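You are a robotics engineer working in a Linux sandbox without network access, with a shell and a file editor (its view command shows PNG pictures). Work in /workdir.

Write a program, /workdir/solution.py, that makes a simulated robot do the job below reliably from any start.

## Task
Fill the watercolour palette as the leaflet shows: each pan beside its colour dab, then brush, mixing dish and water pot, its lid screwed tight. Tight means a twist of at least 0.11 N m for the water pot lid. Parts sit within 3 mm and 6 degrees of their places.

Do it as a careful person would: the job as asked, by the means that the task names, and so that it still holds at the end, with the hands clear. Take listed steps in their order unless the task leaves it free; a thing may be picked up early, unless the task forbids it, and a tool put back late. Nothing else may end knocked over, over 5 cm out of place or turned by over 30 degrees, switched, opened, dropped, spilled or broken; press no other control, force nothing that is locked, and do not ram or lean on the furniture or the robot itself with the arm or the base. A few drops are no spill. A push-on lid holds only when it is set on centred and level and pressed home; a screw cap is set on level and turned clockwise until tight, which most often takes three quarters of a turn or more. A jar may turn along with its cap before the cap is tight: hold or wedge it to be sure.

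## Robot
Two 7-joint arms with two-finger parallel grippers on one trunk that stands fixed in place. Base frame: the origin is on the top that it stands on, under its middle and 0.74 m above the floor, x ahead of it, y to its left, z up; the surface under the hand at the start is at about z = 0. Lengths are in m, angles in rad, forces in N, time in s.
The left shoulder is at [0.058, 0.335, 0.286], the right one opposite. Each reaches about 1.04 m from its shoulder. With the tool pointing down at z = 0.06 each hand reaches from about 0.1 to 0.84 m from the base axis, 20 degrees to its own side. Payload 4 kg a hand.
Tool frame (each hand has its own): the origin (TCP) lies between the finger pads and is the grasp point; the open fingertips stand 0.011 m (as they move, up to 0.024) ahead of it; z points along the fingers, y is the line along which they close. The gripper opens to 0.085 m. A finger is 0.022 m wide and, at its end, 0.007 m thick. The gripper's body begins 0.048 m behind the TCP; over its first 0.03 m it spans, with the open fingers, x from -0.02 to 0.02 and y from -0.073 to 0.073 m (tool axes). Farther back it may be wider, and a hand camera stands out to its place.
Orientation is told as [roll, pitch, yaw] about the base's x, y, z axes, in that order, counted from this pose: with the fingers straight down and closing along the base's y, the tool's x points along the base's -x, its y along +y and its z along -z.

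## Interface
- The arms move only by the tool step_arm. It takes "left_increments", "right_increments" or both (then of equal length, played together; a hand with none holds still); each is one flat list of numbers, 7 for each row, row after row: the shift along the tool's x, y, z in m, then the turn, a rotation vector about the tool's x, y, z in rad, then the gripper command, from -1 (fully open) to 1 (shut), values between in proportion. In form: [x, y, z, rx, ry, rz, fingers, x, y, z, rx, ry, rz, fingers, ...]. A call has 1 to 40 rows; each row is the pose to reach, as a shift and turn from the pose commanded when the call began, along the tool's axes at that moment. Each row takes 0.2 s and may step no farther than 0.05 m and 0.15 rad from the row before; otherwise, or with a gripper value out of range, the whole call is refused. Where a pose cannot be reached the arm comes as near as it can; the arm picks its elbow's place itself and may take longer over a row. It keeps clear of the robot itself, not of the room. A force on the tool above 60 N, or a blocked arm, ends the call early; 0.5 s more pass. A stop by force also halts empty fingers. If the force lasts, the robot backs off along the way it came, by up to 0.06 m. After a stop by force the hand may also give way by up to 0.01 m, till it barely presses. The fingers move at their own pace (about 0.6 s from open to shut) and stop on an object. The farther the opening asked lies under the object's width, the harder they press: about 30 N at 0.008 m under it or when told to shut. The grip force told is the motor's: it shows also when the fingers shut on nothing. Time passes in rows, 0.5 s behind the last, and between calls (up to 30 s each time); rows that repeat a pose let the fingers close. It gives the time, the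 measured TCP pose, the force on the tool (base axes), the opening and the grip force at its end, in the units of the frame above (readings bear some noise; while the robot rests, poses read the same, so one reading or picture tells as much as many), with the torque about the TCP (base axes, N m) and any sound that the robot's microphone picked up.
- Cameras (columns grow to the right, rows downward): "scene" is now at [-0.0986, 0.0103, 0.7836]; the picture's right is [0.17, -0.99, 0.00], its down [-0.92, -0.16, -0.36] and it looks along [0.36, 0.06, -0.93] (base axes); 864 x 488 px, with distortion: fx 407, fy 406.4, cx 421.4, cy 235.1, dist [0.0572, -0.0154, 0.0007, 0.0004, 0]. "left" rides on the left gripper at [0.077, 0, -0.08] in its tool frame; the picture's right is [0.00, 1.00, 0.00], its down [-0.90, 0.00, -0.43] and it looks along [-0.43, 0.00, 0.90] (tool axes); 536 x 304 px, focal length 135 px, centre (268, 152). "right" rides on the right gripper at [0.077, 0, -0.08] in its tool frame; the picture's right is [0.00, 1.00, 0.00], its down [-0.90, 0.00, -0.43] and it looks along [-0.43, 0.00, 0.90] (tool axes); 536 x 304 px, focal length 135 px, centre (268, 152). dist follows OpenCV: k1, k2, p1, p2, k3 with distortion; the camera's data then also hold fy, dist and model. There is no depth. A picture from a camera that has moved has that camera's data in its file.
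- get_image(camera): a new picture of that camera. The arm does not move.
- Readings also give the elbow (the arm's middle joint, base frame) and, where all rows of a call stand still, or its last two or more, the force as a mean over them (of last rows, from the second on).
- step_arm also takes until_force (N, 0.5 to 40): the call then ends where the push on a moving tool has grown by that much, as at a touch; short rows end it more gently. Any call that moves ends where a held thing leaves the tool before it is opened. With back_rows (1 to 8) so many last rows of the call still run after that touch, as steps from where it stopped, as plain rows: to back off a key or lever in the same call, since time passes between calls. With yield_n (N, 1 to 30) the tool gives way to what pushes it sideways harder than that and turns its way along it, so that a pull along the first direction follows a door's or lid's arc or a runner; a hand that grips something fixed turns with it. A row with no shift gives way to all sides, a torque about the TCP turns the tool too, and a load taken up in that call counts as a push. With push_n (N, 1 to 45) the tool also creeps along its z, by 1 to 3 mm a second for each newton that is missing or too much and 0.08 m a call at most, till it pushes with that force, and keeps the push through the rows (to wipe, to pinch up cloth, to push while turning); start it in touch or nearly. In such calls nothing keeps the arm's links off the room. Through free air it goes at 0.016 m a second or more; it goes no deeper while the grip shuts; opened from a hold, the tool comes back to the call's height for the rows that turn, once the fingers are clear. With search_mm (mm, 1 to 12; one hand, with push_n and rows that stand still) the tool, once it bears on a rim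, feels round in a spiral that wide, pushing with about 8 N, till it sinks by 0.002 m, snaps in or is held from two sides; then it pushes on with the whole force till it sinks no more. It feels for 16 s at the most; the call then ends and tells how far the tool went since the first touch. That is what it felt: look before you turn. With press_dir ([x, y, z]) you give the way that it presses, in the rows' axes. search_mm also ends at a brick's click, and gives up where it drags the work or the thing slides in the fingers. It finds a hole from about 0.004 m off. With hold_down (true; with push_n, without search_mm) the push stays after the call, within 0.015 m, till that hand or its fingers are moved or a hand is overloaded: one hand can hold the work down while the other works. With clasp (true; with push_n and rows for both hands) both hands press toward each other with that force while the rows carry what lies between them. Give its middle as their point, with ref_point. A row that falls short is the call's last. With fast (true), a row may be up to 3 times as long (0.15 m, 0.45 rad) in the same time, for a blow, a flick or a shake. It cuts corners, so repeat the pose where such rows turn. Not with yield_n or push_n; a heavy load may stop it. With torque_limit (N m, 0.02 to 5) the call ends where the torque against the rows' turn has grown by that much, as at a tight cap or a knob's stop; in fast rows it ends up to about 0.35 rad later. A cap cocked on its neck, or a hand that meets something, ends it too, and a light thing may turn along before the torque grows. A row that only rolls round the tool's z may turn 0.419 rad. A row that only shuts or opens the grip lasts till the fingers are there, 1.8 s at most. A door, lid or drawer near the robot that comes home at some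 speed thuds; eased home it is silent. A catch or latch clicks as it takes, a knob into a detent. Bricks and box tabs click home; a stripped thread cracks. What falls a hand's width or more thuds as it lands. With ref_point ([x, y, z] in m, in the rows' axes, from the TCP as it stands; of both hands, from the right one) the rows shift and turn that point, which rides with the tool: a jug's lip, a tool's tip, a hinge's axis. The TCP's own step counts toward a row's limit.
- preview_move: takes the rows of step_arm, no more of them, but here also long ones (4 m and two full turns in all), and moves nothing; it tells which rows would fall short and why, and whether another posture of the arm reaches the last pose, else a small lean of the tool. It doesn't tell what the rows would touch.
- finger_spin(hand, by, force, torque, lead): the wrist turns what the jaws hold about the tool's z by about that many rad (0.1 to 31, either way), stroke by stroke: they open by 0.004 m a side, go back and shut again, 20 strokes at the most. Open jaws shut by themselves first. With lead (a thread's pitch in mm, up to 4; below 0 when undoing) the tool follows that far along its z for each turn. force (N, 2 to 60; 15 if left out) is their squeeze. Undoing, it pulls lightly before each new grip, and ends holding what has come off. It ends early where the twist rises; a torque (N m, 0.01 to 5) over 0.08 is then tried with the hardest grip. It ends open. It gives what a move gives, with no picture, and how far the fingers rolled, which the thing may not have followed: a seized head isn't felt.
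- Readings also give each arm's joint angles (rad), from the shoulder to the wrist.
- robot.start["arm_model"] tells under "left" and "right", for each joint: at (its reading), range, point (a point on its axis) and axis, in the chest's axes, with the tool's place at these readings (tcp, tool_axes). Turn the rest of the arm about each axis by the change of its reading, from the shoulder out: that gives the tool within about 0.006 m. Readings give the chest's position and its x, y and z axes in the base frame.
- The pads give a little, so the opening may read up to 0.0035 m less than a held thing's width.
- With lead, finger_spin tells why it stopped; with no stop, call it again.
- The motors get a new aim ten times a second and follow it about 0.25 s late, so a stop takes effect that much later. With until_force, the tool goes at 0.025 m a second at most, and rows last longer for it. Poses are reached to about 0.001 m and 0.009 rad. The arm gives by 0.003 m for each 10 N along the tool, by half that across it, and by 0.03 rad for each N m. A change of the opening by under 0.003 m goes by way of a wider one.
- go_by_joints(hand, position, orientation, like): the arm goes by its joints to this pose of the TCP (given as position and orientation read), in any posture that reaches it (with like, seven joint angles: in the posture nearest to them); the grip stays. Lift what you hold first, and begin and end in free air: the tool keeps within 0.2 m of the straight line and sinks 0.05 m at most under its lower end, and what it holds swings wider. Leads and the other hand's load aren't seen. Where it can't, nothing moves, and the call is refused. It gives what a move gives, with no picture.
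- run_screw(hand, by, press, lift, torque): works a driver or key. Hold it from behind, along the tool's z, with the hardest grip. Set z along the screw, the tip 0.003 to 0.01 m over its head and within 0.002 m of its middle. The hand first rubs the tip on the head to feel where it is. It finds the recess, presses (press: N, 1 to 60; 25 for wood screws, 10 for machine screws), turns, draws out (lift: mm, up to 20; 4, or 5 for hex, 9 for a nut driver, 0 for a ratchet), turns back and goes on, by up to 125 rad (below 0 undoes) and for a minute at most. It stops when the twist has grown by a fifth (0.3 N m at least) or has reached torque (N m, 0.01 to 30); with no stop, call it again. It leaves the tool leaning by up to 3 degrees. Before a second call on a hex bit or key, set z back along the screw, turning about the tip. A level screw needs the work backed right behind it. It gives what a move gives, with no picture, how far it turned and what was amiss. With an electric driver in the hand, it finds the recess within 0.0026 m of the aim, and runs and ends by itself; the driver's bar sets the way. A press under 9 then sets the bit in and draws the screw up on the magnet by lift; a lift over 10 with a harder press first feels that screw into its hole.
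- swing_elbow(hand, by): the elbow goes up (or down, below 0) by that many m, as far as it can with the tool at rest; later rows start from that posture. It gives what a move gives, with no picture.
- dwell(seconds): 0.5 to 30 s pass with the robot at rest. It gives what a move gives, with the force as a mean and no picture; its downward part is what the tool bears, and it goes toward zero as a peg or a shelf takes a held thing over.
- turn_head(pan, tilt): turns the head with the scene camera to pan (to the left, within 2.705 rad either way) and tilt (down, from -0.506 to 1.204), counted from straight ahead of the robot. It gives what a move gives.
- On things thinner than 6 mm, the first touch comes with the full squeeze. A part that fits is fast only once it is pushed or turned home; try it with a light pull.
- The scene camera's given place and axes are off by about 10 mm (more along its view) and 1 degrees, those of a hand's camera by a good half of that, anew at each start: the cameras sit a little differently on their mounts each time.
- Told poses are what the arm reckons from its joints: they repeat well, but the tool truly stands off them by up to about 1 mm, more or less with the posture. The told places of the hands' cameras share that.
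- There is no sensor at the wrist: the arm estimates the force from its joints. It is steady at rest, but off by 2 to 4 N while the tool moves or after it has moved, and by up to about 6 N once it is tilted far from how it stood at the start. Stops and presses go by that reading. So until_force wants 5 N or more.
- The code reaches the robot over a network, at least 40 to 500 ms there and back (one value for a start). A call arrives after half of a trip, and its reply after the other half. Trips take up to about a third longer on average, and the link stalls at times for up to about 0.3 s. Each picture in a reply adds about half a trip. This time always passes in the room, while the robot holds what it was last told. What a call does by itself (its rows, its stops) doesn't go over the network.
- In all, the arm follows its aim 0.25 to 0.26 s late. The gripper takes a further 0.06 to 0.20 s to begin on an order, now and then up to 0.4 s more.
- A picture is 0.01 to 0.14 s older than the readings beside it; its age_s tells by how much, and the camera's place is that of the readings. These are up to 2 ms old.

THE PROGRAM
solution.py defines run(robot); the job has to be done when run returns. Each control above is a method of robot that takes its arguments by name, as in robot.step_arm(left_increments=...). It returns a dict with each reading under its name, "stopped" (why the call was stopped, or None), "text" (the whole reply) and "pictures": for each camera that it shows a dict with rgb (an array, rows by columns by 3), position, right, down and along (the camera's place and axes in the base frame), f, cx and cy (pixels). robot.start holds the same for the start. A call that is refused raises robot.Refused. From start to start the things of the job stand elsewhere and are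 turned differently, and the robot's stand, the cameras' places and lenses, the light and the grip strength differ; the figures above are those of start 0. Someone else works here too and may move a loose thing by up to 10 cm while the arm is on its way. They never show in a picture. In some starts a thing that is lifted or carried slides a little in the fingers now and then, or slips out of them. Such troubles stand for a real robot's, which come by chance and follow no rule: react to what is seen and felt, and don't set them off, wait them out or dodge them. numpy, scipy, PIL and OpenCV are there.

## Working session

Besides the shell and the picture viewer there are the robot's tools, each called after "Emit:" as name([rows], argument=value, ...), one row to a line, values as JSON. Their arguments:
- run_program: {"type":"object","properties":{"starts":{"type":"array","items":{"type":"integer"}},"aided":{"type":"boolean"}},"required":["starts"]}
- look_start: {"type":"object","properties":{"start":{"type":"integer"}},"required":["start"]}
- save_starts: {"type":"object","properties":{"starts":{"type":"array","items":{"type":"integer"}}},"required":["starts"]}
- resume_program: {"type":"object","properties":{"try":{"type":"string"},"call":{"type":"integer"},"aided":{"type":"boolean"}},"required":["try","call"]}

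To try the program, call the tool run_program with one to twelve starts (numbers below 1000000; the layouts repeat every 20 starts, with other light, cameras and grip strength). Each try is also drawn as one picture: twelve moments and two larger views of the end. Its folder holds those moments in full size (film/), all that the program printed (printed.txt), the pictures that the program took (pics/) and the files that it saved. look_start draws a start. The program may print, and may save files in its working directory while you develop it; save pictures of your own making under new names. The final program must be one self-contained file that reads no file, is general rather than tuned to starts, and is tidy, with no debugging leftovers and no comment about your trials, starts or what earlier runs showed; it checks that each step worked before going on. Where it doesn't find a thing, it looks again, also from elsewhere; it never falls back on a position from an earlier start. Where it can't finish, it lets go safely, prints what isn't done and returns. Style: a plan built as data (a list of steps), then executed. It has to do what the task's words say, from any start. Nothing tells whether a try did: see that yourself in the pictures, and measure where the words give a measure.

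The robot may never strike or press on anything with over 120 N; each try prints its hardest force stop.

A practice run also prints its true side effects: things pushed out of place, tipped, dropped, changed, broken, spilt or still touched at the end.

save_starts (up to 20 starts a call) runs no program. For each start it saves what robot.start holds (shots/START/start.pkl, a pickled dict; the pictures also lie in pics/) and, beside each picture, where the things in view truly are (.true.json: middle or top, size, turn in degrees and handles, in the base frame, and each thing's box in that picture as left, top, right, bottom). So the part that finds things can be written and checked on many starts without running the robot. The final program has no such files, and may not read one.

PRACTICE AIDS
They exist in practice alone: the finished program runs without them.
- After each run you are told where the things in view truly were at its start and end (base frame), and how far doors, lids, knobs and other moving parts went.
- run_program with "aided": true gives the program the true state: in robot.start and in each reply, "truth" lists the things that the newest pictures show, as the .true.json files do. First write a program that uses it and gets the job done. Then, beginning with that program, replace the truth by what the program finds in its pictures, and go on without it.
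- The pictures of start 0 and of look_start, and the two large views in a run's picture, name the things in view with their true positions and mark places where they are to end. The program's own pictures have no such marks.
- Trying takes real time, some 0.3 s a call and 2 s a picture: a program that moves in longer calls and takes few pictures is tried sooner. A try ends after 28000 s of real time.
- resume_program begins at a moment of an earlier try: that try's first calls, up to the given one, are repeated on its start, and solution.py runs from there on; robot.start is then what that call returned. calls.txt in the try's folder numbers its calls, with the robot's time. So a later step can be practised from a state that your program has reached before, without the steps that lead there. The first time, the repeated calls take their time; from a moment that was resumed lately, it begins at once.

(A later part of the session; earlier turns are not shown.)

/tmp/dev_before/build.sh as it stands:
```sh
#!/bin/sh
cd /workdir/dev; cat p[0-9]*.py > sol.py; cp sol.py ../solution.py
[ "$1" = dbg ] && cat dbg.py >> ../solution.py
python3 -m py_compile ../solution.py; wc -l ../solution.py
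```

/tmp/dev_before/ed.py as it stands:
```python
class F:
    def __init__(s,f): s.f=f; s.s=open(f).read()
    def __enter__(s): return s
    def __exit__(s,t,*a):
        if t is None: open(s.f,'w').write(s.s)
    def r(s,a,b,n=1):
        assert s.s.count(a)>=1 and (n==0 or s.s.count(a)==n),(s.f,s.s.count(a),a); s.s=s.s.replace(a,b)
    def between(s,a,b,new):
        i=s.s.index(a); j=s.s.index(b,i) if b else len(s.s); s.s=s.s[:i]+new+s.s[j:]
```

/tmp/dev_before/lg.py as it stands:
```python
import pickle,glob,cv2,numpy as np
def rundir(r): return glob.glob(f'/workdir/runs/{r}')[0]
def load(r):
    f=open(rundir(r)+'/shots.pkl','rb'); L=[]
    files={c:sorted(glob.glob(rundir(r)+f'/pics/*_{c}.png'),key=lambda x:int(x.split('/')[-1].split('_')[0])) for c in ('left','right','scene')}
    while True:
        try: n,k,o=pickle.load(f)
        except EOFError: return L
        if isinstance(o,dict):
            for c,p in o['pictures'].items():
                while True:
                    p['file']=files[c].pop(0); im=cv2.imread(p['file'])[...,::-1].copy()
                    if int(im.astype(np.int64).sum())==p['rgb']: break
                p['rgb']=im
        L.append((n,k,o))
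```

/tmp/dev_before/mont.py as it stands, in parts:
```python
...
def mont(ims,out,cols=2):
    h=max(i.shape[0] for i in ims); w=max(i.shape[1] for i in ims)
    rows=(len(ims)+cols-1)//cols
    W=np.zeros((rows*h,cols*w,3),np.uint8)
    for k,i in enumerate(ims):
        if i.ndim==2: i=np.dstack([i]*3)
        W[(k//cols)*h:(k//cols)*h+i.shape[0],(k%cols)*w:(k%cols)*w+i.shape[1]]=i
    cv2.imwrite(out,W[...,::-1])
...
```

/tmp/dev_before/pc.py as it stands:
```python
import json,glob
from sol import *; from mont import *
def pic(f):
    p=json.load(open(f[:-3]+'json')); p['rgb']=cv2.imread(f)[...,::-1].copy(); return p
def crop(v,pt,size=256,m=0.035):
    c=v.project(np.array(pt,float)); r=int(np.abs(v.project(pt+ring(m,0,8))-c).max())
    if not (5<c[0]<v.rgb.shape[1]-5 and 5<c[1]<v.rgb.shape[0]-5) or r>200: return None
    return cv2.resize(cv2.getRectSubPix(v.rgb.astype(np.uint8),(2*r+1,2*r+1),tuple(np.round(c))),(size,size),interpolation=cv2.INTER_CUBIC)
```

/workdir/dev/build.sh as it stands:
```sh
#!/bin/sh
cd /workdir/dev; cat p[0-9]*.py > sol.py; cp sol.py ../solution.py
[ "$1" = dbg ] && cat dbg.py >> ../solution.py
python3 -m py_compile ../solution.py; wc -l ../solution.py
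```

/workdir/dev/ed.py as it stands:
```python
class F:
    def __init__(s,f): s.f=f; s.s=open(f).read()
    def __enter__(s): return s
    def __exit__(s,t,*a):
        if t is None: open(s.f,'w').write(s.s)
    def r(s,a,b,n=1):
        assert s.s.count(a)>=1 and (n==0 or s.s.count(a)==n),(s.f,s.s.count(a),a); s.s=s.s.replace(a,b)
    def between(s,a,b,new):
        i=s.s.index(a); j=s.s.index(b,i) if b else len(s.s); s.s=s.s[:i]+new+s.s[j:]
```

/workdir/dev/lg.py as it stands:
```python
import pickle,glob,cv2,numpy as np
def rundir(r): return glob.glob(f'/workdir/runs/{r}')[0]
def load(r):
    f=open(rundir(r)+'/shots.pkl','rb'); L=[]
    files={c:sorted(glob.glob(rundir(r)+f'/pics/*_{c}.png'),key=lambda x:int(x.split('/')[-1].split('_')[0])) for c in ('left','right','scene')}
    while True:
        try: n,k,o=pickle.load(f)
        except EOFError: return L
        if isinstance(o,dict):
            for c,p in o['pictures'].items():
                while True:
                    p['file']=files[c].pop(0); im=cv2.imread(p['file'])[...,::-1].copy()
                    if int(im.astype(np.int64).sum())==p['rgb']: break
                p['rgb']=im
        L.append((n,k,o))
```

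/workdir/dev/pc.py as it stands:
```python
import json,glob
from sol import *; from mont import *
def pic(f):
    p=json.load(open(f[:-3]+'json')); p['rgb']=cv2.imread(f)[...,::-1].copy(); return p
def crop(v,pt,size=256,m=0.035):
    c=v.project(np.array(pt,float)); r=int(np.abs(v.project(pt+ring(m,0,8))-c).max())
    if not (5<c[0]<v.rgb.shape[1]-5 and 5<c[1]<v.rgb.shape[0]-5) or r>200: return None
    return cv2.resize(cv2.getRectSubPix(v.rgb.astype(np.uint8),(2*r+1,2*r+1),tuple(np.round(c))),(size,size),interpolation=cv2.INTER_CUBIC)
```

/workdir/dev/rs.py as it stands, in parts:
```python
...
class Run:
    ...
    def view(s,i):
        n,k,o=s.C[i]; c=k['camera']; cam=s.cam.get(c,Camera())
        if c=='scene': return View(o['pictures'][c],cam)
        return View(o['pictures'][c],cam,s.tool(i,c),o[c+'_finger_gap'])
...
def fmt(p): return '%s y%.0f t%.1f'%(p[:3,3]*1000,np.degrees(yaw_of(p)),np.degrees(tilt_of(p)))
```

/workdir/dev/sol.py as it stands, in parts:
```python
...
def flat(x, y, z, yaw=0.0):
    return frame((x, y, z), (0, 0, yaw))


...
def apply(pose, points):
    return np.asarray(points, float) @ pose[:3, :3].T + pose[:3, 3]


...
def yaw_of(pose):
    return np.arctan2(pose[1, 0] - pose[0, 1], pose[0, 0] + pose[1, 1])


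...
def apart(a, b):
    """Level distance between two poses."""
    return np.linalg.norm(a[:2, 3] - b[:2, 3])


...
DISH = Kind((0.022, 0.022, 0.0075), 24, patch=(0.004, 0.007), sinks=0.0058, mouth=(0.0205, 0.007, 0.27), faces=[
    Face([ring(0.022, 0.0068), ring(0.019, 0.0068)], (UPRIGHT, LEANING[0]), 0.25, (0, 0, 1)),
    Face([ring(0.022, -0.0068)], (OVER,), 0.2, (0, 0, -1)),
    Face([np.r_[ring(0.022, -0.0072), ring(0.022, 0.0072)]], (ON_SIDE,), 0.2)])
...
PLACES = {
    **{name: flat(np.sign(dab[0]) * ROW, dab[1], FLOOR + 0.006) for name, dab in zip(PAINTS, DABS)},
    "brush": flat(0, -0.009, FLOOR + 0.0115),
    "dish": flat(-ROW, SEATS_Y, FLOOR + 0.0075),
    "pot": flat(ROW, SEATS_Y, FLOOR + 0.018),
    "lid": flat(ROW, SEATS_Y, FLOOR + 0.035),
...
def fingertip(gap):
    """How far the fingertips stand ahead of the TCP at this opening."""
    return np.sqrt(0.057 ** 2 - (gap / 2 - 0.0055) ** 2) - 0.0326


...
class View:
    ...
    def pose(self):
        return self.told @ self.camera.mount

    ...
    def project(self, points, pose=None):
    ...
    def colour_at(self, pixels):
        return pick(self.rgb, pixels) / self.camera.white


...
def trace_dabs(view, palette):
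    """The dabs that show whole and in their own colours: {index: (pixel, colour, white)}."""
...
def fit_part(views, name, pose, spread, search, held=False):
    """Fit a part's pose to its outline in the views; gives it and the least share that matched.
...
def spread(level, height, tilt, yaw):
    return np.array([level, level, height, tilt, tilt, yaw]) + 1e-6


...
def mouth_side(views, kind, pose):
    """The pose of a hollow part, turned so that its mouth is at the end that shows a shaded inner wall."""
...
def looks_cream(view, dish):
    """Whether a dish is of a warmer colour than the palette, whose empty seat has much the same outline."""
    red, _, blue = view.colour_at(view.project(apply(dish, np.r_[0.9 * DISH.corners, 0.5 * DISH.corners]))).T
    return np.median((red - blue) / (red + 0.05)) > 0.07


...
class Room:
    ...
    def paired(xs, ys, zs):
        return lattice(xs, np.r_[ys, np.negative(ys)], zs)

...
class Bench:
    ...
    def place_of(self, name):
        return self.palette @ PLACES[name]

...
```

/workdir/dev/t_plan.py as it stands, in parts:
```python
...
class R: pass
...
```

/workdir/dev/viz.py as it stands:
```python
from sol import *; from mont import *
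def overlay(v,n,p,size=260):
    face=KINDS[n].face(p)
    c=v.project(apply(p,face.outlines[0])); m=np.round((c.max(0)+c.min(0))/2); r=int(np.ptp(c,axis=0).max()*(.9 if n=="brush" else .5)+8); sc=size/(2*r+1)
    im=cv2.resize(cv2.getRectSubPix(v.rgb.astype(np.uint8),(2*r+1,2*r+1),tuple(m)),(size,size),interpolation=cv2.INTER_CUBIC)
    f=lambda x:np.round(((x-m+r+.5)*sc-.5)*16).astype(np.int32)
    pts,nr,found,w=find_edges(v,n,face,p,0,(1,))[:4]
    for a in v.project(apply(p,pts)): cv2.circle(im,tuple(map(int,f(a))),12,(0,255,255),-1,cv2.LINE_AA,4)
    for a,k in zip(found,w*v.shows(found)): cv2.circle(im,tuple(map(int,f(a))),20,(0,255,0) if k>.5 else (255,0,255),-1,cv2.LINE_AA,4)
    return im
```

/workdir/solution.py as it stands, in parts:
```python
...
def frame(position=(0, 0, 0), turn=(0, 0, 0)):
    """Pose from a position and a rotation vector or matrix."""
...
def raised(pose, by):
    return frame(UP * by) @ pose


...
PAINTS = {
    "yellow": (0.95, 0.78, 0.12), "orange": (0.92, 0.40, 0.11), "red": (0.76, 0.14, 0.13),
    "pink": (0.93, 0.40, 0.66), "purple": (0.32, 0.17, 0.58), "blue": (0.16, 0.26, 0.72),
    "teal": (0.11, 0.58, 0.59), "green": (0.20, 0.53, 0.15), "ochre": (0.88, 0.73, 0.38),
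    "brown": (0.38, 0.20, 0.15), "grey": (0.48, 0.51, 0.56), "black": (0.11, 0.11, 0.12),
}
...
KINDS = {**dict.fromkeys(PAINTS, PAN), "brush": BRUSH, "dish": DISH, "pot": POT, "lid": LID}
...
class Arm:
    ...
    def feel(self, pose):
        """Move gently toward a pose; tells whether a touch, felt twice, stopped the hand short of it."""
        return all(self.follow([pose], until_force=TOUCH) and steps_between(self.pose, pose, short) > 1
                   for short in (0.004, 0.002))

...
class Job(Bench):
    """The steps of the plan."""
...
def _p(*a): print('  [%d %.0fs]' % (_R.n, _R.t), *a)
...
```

```bash
cd /workdir/dev; cat > t_x.py <<'E'
from rs import *
import sys,os
ims=[]
for s in sorted(os.listdir('../runs')):
    if s[:3] not in ('022','023','024'): continue
    r=Run(s); o=[]
    for k in r.R:
        if k['what']!='measure' or k['name']!='dish': continue
        pl=k['palette']@PLACES['dish']
        if apart(k['pose'],pl)>.006: continue
        vs=[r.view(c) for c in k['calls']]
        p,m=fit_part(vs,'dish',k['pose'],spread(0.005, 0.006, 0.15, 0.2), 5); q=mouth_side(vs,DISH,p); fl=q is not p
        p,m=fit_part(vs,'dish',q,spread(0.005, 0.006, 0.2, 0.2), 2)
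        def cr(view):
            red, _, blue = view.colour_at(view.project(apply(p, np.r_[0.9 * DISH.corners, 0.5 * DISH.corners]))).T
            return np.median((red - blue) / (red + 0.05))
        o.append('%d m%.2f%s cream %.2f %.2f%s'%(k['at'],m,' FLIP'*fl,*map(cr,vs),'' if k['result'] else ' NONE'))
        if not k['result']: ims+=[overlay(v,'dish',p,400) for v in vs]
    print(s,' | '.join(o))
mont(ims,'/tmp/a.png',4)
E
./py t_x.py
```

```text
022_start102 373 m0.85 cream 0.21 0.22 | 426 m0.82 cream 0.22 0.21
022_start103 324 m0.94 cream 0.25 0.16 | 372 m0.76 cream 0.18 0.19
022_start104 420 m0.78 cream 0.24 0.14 | 486 m0.83 cream 0.14 0.21
022_start105 359 m0.97 cream 0.27 0.20 | 399 m0.82 cream 0.17 0.24
022_start106 374 m0.82 cream 0.19 0.19 | 417 m0.88 cream 0.14 0.26
022_start107 341 m0.87 cream 0.20 0.20 | 381 m0.91 cream 0.20 0.28
022_start108 328 m0.80 cream 0.28 0.17 | 376 m0.83 cream 0.19 0.30
022_start109 387 m0.92 cream 0.19 0.17 | 427 m0.82 cream 0.14 0.18
022_start110 380 m0.81 cream 0.22 0.13 | 421 m0.87 cream 0.15 0.18
022_start111 398 m0.86 cream 0.22 0.19 | 438 m0.89 cream 0.23 0.20
022_start112 366 m0.82 cream 0.18 0.22
022_start113 426 m0.70 cream 0.22 0.19 | 479 m0.81 cream 0.21 0.26
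023_start112 353 m0.89 cream 0.18 0.21 | 406 m0.82 cream 0.19 0.23
023_start114 528 m0.82 cream 0.19 0.12 | 569 m0.82 cream 0.14 0.17
023_start115 386 m0.87 cream 0.23 0.18 | 429 m0.89 cream 0.14 0.23
023_start116 403 m0.81 cream 0.18 0.18 | 443 m0.87 cream 0.21 0.18
023_start117 364 m0.85 cream 0.23 0.22 | 416 m0.83 cream 0.22 0.25
023_start118 361 m0.83 cream 0.18 0.17 | 414 m0.79 cream 0.18 0.21
023_start119 
023_start120 376 m0.90 cream 0.30 0.18 | 425 m0.82 cream 0.19 0.23
023_start121 443 m0.78 cream 0.19 0.21 | 483 m0.88 cream 0.20 0.24
023_start132 380 m0.83 cream 0.19 0.21 | 438 m0.72 cream 0.20 0.21
023_start133 425 m0.86 cream 0.25 0.21 | 479 m0.85 cream 0.24 0.31
023_start152 370 m0.84 cream 0.17 0.23 | 424 m0.81 cream 0.17 0.20
024_start119 365 m0.89 cream 0.19 0.18 | 405 m0.88 cream 0.18 0.18
024_start122 429 m0.83 cream 0.19 0.20 | 482 m0.86 cream 0.19 0.20
024_start123 379 m0.84 cream 0.18 0.19 | 419 m0.85 cream 0.19 0.19
024_start124 387 m0.93 cream 0.26 0.16 | 428 m0.93 cream 0.14 0.20
024_start125 529 m0.55 cream 0.29 0.04 NONE | 533 m0.76 cream 0.10 0.19 | 594 m0.72 cream 0.14 0.18
024_start126 394 m0.86 cream 0.20 0.18 | 437 m0.89 cream 0.15 0.17
024_start127 319 m0.81 cream 0.21 0.26 | 359 m0.86 cream 0.22 0.29
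024_start128 326 m0.79 cream 0.25 0.13 | 377 m0.51 cream 0.23 0.18 NONE | 381 m0.83 cream 0.26 0.13
024_start129 392 m0.92 cream 0.26 0.17 | 432 m0.90 cream 0.14 0.16
024_start130 384 m0.85 cream 0.26 0.18 | 424 m0.86 cream 0.19 0.24
024_start131 368 m0.76 cream 0.16 0.13 | 408 m0.84 cream 0.16 0.17
024_start134 371 m0.79 cream 0.27 0.17 | 419 m0.78 cream 0.21 0.26
```

View /tmp/a.png

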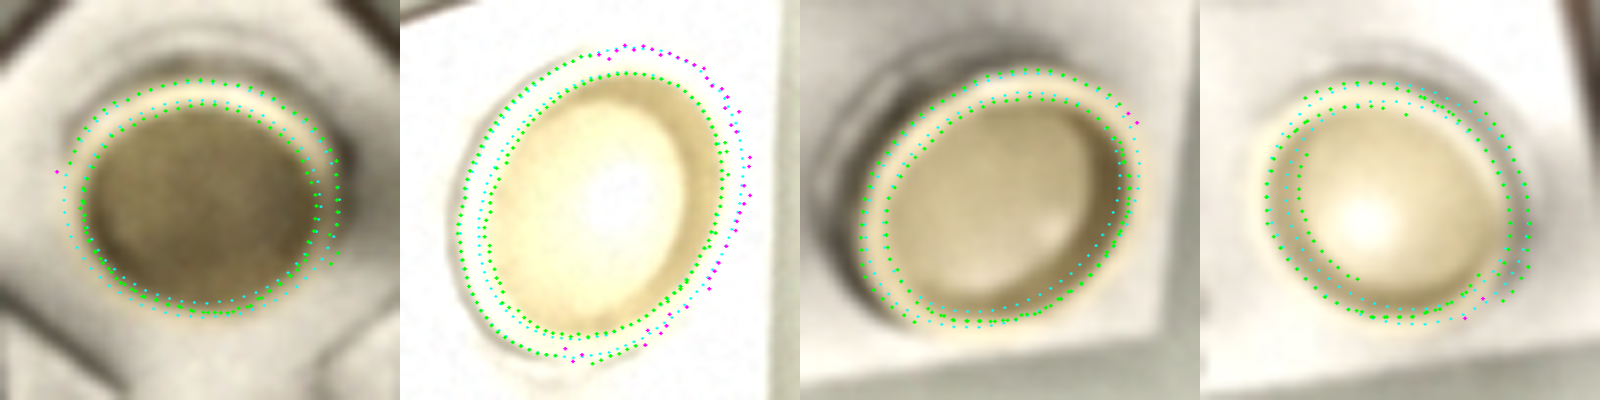

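```bash
cd /workdir/dev; cat > e5.py <<'E'
from ed import F
import glob
G=lambda n: F(glob.glob('p%d*.py'%n)[0])
with G(5) as f:
    f.r('''paired(across, [closing_to / 2 + 0.001, closing_to / 2 + 0.005], [fingertip(closing_to)])]''',
        '''paired(across, closing_to / 2 + np.array([-0.001, 0.005]), fingertip(closing_to) - np.array([0, 0.005]))]''')
with G(4) as f:
    f.r('all(looks_cream(view, pose)','any(looks_cream(view, pose)')
with G(3) as f:
    f.r('"""Pixel of the middle, colour and surrounding white of the dab near this point, or None."""','"""Pixel of the middle, colour, surrounding white and area (square mm) of the dab near this point, or None."""')
    f.r('''    least = 60 if view.tool is None else 100  # square mm; from as far as the head, blur makes a dab look smaller
    if (edge > 0).all() and least < moments["m00"] < 175:
        return view.project(apply(palette, middle)), colour, np.median(colours[:, 40:46], (0, 1))
''','''    if (edge > 0).all() and 60 < moments["m00"] < 175:
        return view.project(apply(palette, middle)), colour, np.median(colours[:, 40:46], (0, 1)), moments["m00"]
''')
    f.r('''    """The dabs that show whole and in their own colours: {index: (pixel, colour, white)}."""''','''    """The dabs that show whole and in their own colours, by their index.

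    Blur and glare make all dabs look smaller; one that looks smaller than the others is partly hidden.
    """''')
    f.r('''            found[index] = dab
    return found
''','''            found[index] = dab
    areas = [dab[3] for dab in found.values()]
    least = min(100, 0.84 * np.median(areas)) if len(areas) > 2 else 100
    return {index: dab for index, dab in found.items() if dab[3] > least}
''')
with G(9) as f:
    f.r('apart(known.pose, self.place_of(name)) > 0.002:','apart(known.pose, self.place_of(name)) > 0.006:')
with G(8) as f:
    f.r('''        blind = known.pose[:3, 1] * (name == "brush")
''','''        blind = known.pose[:3, 1] * (name == "brush")
        steep = 0.45 if on_edge else 0.87 if apart(known.pose, self.place_of(name)) < 0.006 else 0.7
''')
    f.r('(0.45 if on_edge else 0.7) - axis @ ray','steep - axis @ ray')
E
./py e5.py; ./build.sh dbg; awk 'length>120' sol.py; cat > t_dab2.py <<'E'
# palette tracking old vs new on all hand views
from rs import *
import sys, sol_old as O
for s in sys.argv[1:]:
    r=Run(s); P=[k['palette'] for k in r.R]; E={0:[],1:[]}; N=0
    ref=flat(*np.median([p[:2,3] for p in P],0),0,np.median([yaw_of(p) for p in P]))
    last=max(i for i,c in enumerate(r.C) if c[0]=='finger_spin') if any(c[0]=='finger_spin' for c in r.C) else 9999
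    for c in r.shots:
        if r.C[c][1]['camera']=='scene' or c>last: continue
        v=r.view(c)
        if apart(v.tool,ref)>.2: continue
        N+=1
        for i,f in enumerate((O.fit_palette,fit_palette)):
            p=f(v,ref,2)
            if p is not None: E[i].append(max(apart(p@PLACES[n],ref@PLACES[n]) for n in ('yellow','black'))*1000)
    print(s,N,*['| n%d med %.2f p95 %.2f max %.2f'%(len(e),np.median(e),np.percentile(e,95),max(e)) for e in E.values()],flush=True)
E
./py t_dab2.py $(ls ../runs | grep -E '^0(24|23)'); ./py t_re.py 021_start93 2>&1 | grep dish | cut -c1-200; cat t_heads.py 2>/dev/null | head -20; ls t_*head*
```

```text
2205 ../solution.py
                 paired(across, closing_to / 2 + np.array([-0.001, 0.005]), fingertip(closing_to) - np.array([0, 0.005]))]
023_start112 76 | n65 med 0.26 p95 0.93 max 1.27 | n67 med 0.27 p95 1.06 max 1.64
023_start114 84 | n73 med 0.23 p95 1.03 max 1.30 | n73 med 0.23 p95 1.03 max 1.30
023_start115 62 | n59 med 0.26 p95 0.62 max 1.00 | n60 med 0.26 p95 0.65 max 1.27
023_start116 83 | n74 med 0.39 p95 0.85 max 1.25 | n74 med 0.39 p95 0.85 max 1.25
023_start117 68 | n62 med 0.37 p95 0.73 max 0.84 | n62 med 0.37 p95 0.73 max 0.84
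023_start118 73 | n64 med 0.29 p95 0.74 max 4.04 | n63 med 0.29 p95 0.74 max 4.04
023_start119 89 | n77 med 0.27 p95 0.84 max 1.07 | n81 med 0.29 p95 0.87 max 1.11
023_start120 81 | n67 med 0.26 p95 1.11 max 1.93 | n69 med 0.27 p95 1.28 max 1.93
023_start121 73 | n67 med 0.37 p95 0.68 max 0.87 | n67 med 0.37 p95 0.75 max 0.87
023_start132 78 | n69 med 0.48 p95 1.04 max 1.32 | n69 med 0.48 p95 1.04 max 1.32
023_start133 77 | n70 med 0.56 p95 1.15 max 1.36 | n70 med 0.56 p95 1.15 max 1.36
023_start152 69 | n62 med 0.27 p95 0.77 max 1.06 | n63 med 0.29 p95 0.80 max 1.06
024_start119 75 | n66 med 0.27 p95 0.90 max 0.97 | n68 med 0.30 p95 0.91 max 1.02
024_start122 75 | n66 med 0.20 p95 0.69 max 1.02 | n67 med 0.21 p95 0.71 max 1.08
024_start123 74 | n68 med 0.53 p95 1.32 max 2.01 | n69 med 0.54 p95 1.32 max 2.01
024_start124 73 | n63 med 0.23 p95 1.17 max 4.75 | n63 med 0.23 p95 1.19 max 4.75
024_start125 111 | n85 med 0.31 p95 1.05 max 1.24 | n96 med 0.31 p95 1.04 max 1.24
024_start126 74 | n69 med 0.25 p95 0.83 max 1.08 | n69 med 0.25 p95 0.83 max 1.18
024_start127 66 | n61 med 0.60 p95 0.96 max 1.04 | n61 med 0.62 p95 0.98 max 1.07
024_start128 73 | n65 med 0.22 p95 0.79 max 0.90 | n65 med 0.22 p95 0.80 max 0.90
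024_start129 78 | n73 med 0.30 p95 0.71 max 1.38 | n73 med 0.30 p95 0.74 max 1.38
024_start130 77 | n69 med 0.36 p95 1.55 max 1.64 | n69 med 0.36 p95 1.55 max 1.64
024_start131 74 | n67 med 0.53 p95 1.24 max 1.35 | n67 med 0.53 p95 1.23 max 1.35
024_start134 79 | n65 med 0.25 p95 0.83 max 1.22 | n72 med 0.29 p95 0.87 max 1.22
021_start93 153 dish old [ 231.7 -127.3   23.9] y95 t145.6 c0.64 | new None | true ([0.26, -0.276, 0.028], 71)
021_start93 157 dish old [ 231.4 -127.1   22.1] y102 t29.6 c0.45 | new None | true ([0.26, -0.276, 0.028], 71)
021_start93 162 dish old [ 231.3 -127.    21.8] y105 t26.5 c0.40 | new None | true ([0.26, -0.276, 0.028], 71)
021_start93 287 dish old [ 230.1 -130.7   21.6] y6 t32.1 c0.43 | new None | true ([0.26, -0.276, 0.028], 71)
021_start93 291 dish old [ 232.1 -124.4   31.6] y55 t142.7 c0.65 | new None | true ([0.26, -0.276, 0.028], 71)
021_start93 301 dish old [ 233.1 -126.4   28. ] y30 t29.0 c0.50 | new None | true ([0.26, -0.276, 0.028], 71)
021_start93 306 dish old [ 231.1 -128.3   24.4] y-161 t166.6 c0.59 | new None | true ([0.26, -0.276, 0.028], 71)
021_start93 310 dish old [ 241.3 -126.5   33.1] y5 t148.1 c0.59 | new None | true ([0.26, -0.276, 0.028], 71)
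021_start93 320 dish old [ 230.  -127.1   21.8] y180 t157.6 c0.63 | new None | true ([0.26, -0.276, 0.028], 71)ls: cannot access 't_*head*': No such file or directory
```

```bash
cd /workdir/dev; cat > e6.py <<'E'
from ed import F
import glob
G=lambda n: F(glob.glob('p%d*.py'%n)[0])
with G(5) as f:
    f.r('''paired(across, closing_to / 2 + np.array([-0.001, 0.005]), fingertip(closing_to) - np.array([0, 0.005]))]''',
        '''paired(across, [shut - 0.001, shut + 0.005], fingertip(closing_to) - np.array([0, 0.005]))]''')
    f.r('tip, half = fingertip(opening), opening / 2','tip, half, shut = fingertip(opening), opening / 2, closing_to / 2')
E
./py e6.py; ./build.sh dbg; cat > t_x.py <<'E'
from rs import *
import os, sol_old as O
for s in sorted(os.listdir('../runs')):
    if s[:3] not in ('022','023','024'): continue
    r=Run(s); k=r.R[0]; v=r.view(k['calls'][0]); print(len(O.trace_dabs(v,k['palette'])),len(trace_dabs(v,k['palette'])),end=' | ')
    if s in ('023_start118','024_start124'):
        print(); last=None
        for k in r.R:
            if last is None or max(apart(last@PLACES[n],k['palette']@PLACES[n]) for n in ('yellow','black'))>.0012: print(s,k['at'],k['what'],k['name'],fmt(k['palette']),np.degrees(yaw_of(k['palette'])))
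            last=k['palette']
E
./py t_x.py; ./py t_plan.py $(seq 0 19) > /tmp/plan_new2.txt; sed -i 's/ [0-9.]*s$//' /tmp/plan_new2.txt; diff /tmp/plan_new.txt /tmp/plan_new2.txt
```

```text
2205 ../solution.py
12 12 | 10 10 | 9 9 | 12 12 | 12 12 | 12 12 | 9 9 | 11 11 | 10 10 | 12 12 | 9 9 | 10 10 | 9 9 | 12 12 | 12 12 | 12 12 | 8 8 | 12 12 | 
023_start118 34 stock None [309. -13.   0.] y-0 t0.0 -0.1615784210564647
12 12 | 10 10 | 11 11 | 7 7 | 11 11 | 8 8 | 12 12 | 12 12 | 11 11 | 12 12 | 
024_start124 34 stock None [260.4  86.5   0. ] y0 t0.0 0.06711785997594355
12 12 | 11 11 | 6 6 | 12 12 | 7 7 | 12 12 | 10 10 | 11 11 | 4c4
<    teal@[0.3  0.29] l w30 lean15 play14 c1.3/1.9 
---
>    teal@[0.3  0.29] l w30 lean15 play14 c1.3/2.0 
10c10
<    blue@[ 0.38 -0.5 ] r w30 lean15 play14 c1.3/2.0 
---
>    blue@[ 0.38 -0.5 ] r w30 lean15 play14 c1.3/2.1 
21,22c21,22
<    blue@[ 0.26 -0.36] r w30 lean15 play14 c1.3/2.3 
<    black@[0.6  0.29] l w30 lean0 play14 c0.6/2.2 
---
>    blue@[ 0.26 -0.36] r w30 lean15 play14 c1.3/2.4 
>    black@[0.6  0.29] l w30 lean0 play14 c0.6/2.3 
34c34
<    pink@[0.3 0.4] l w30 lean15 play14 c1.4/2.3 
---
>    pink@[0.3 0.4] l w30 lean15 play14 c1.4/2.6 
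37c37
<    teal@[0.27 0.32] r w30 lean15 play14 c1.3/2.1 
---
>    teal@[0.27 0.32] r w30 lean0 play14 c0.8/2.2 
45c45
<    teal@[0.32 0.31] r w30 lean15 play14 c1.3/2.0 
---
>    teal@[0.32 0.31] r w30 lean15 play14 c1.3/2.1 
49c49
<    brown@[ 0.18 -0.24] l w30 lean15 play14 c1.4/2.8 
---
>    brown@[ 0.18 -0.24] l w30 lean15 play14 c0.9/1.5 STAGE
53c53
<    blue@[ 0.12 -0.2 ] l w30 lean15 play14 c1.3/2.1 
---
>    blue@[ 0.12 -0.2 ] l w30 lean15 play14 c1.3/2.2 
57,58c57,58
<    pink@[0.28 0.42] l w30 lean15 play14 c1.4/2.5 
<    blue@[ 0.09 -0.15] l w30 lean15 play14 c1.3/2.5 
---
>    pink@[0.28 0.42] l w30 lean15 play14 c1.4/2.8 
>    blue@[ 0.09 -0.15] l w30 lean15 play14 c1.6/2.5 
60c60
<    teal@[0.27 0.34] l w30 lean15 play14 c1.3/2.1 
---
>    teal@[0.27 0.34] l w30 lean15 play14 c1.3/2.2 
67a68
>    dish@[ 0.26 -0.3 ] l w44 lean0 play14 c0.6/1.7 
70c71
<    yellow@[0.34 0.39] l w30 lean15 play14 c1.3/2.2 
---
>    yellow@[0.34 0.39] l w30 lean15 play14 c1.3/2.3 
72c73
<    pink@[0.28 0.36] r w30 lean15 play14 c1.4/2.9 
---
>    pink@[0.28 0.36] l w19 lean15 play14 c0.9/1.3 STAGE
76c77
<    brown@[ 0.23 -0.21] l w30 lean15 play14 c1.4/2.5 
---
>    brown@[ 0.23 -0.21] l w30 lean15 play14 c1.4/2.8 
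88c89
<    blue@[ 0.26 -0.49] r w30 lean0 play14 c0.8/2.1 
---
>    blue@[ 0.26 -0.49] r w30 lean0 play14 c0.8/2.2 
104c105
<    teal@[0.33 0.39] l w30 lean15 play14 c1.3/2.2 
---
>    teal@[0.33 0.39] l w30 lean15 play14 c1.3/2.3 
115c116
<    brown@[ 0.2  -0.27] l w30 lean15 play14 c1.4/2.6 
---
>    brown@[ 0.2  -0.27] l w30 lean15 play14 c1.4/2.9 
118,119c119,120
<    blue@[ 0.23 -0.42] r w30 lean15 play14 c1.3/2.6 
<    brown@[ 0.15 -0.21] l w30 lean15 play14 c1.4/2.6 
---
>    blue@[ 0.23 -0.42] r w30 lean15 play14 c1.3/2.7 
>    brown@[ 0.15 -0.21] l w30 lean15 play14 c1.4/2.8 
124c125,126
<    blue@[ 0.2  -0.36] l w30 lean15 play14 c1.3/2.9 
---
>    blue@[ 0.2  -0.36] l w30 lean15 play14 c1.3/3.0 
>    dish@[ 0.33 -0.3 ] r w44 lean0 play14 c0.6/1.3 
```

```bash
cd /workdir/dev; cat x_drop2.py; cat > x_off.py <<'E'


# ---- practice only: let go of some parts a little off their seats
_lower = Job.lower
_RNG = None
_OFF = set()
def _off(j, tool):
    global _RNG
    if _RNG is None: _RNG = np.random.default_rng(int(abs(j.palette[0, 3]) * 1e9) % 100000)
    n = j.load.name
    if n in _OFF or n == 'lid' or (n in PAINTS and _RNG.random() < 0.5):
        _OFF.add(n); return _lower(j, tool)
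    _OFF.add(n); a = _RNG.uniform(0, 6.28); r = _RNG.uniform(0.003, 0.006)
    d = np.array([0, np.sign(np.sin(a)) * r, 0.001]) if n == 'brush' else np.array([r * np.cos(a), r * np.sin(a), KINDS[n].sinks + 0.002])
    _p('OFFSET', n, d * 1000); j.arm.feel(raised(frame(d) @ tool, 0.012)); j.arm.feel(frame(d) @ tool); return True
Job.lower = _off
E
./build.sh dbg; cat x_off.py >> ../solution.py
```

```text
import random as _rnd
_follow = Arm.follow; _DROPPED = []
def _follow2(s, poses, stride=0.045, **o):
    poses = list(poses); load = _J.load
    if load and s is _J.arm and len(poses) > 6 and not o and _DROPPED.count(load.name) < 2 and tilt_of(s.aim @ load.pose) < 0.5:
        _DROPPED.append(load.name); rnd = _rnd.Random(int(_R.t * 10) + _R.n)
        k = rnd.randint(4, len(poses) - 1)
        if k > 14: _follow(s, poses[:k - 8], stride); poses = poses[k - 8:]; k = 8
        rows = s.rows(poses[:k], stride)
        for row in rows[-4:]: row[6] = 1 - 2 * (load.width + 0.005) / FULL_OPENING
        s.read(s.robot.step_arm(**{s.name + "_increments": [float(x) for r in rows for x in r]})); s.aim = s.pose
        _follow(s, [s.aim] * 3); _p('DROP', load.name, _fmt(s.aim @ load.pose))
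        return "dropped"
    return _follow(s, poses, stride, **o)
Arm.follow = _follow2
ATTEMPTS = 14
PLAN = [("survey",), ("put", "brush"), ("put", "dish"), ("put", "pot"), ("put", "lid"), ("inspect", "dish", "lid"), ("inspect", "brush"), ("withdraw",)]
2205 ../solution.py
```

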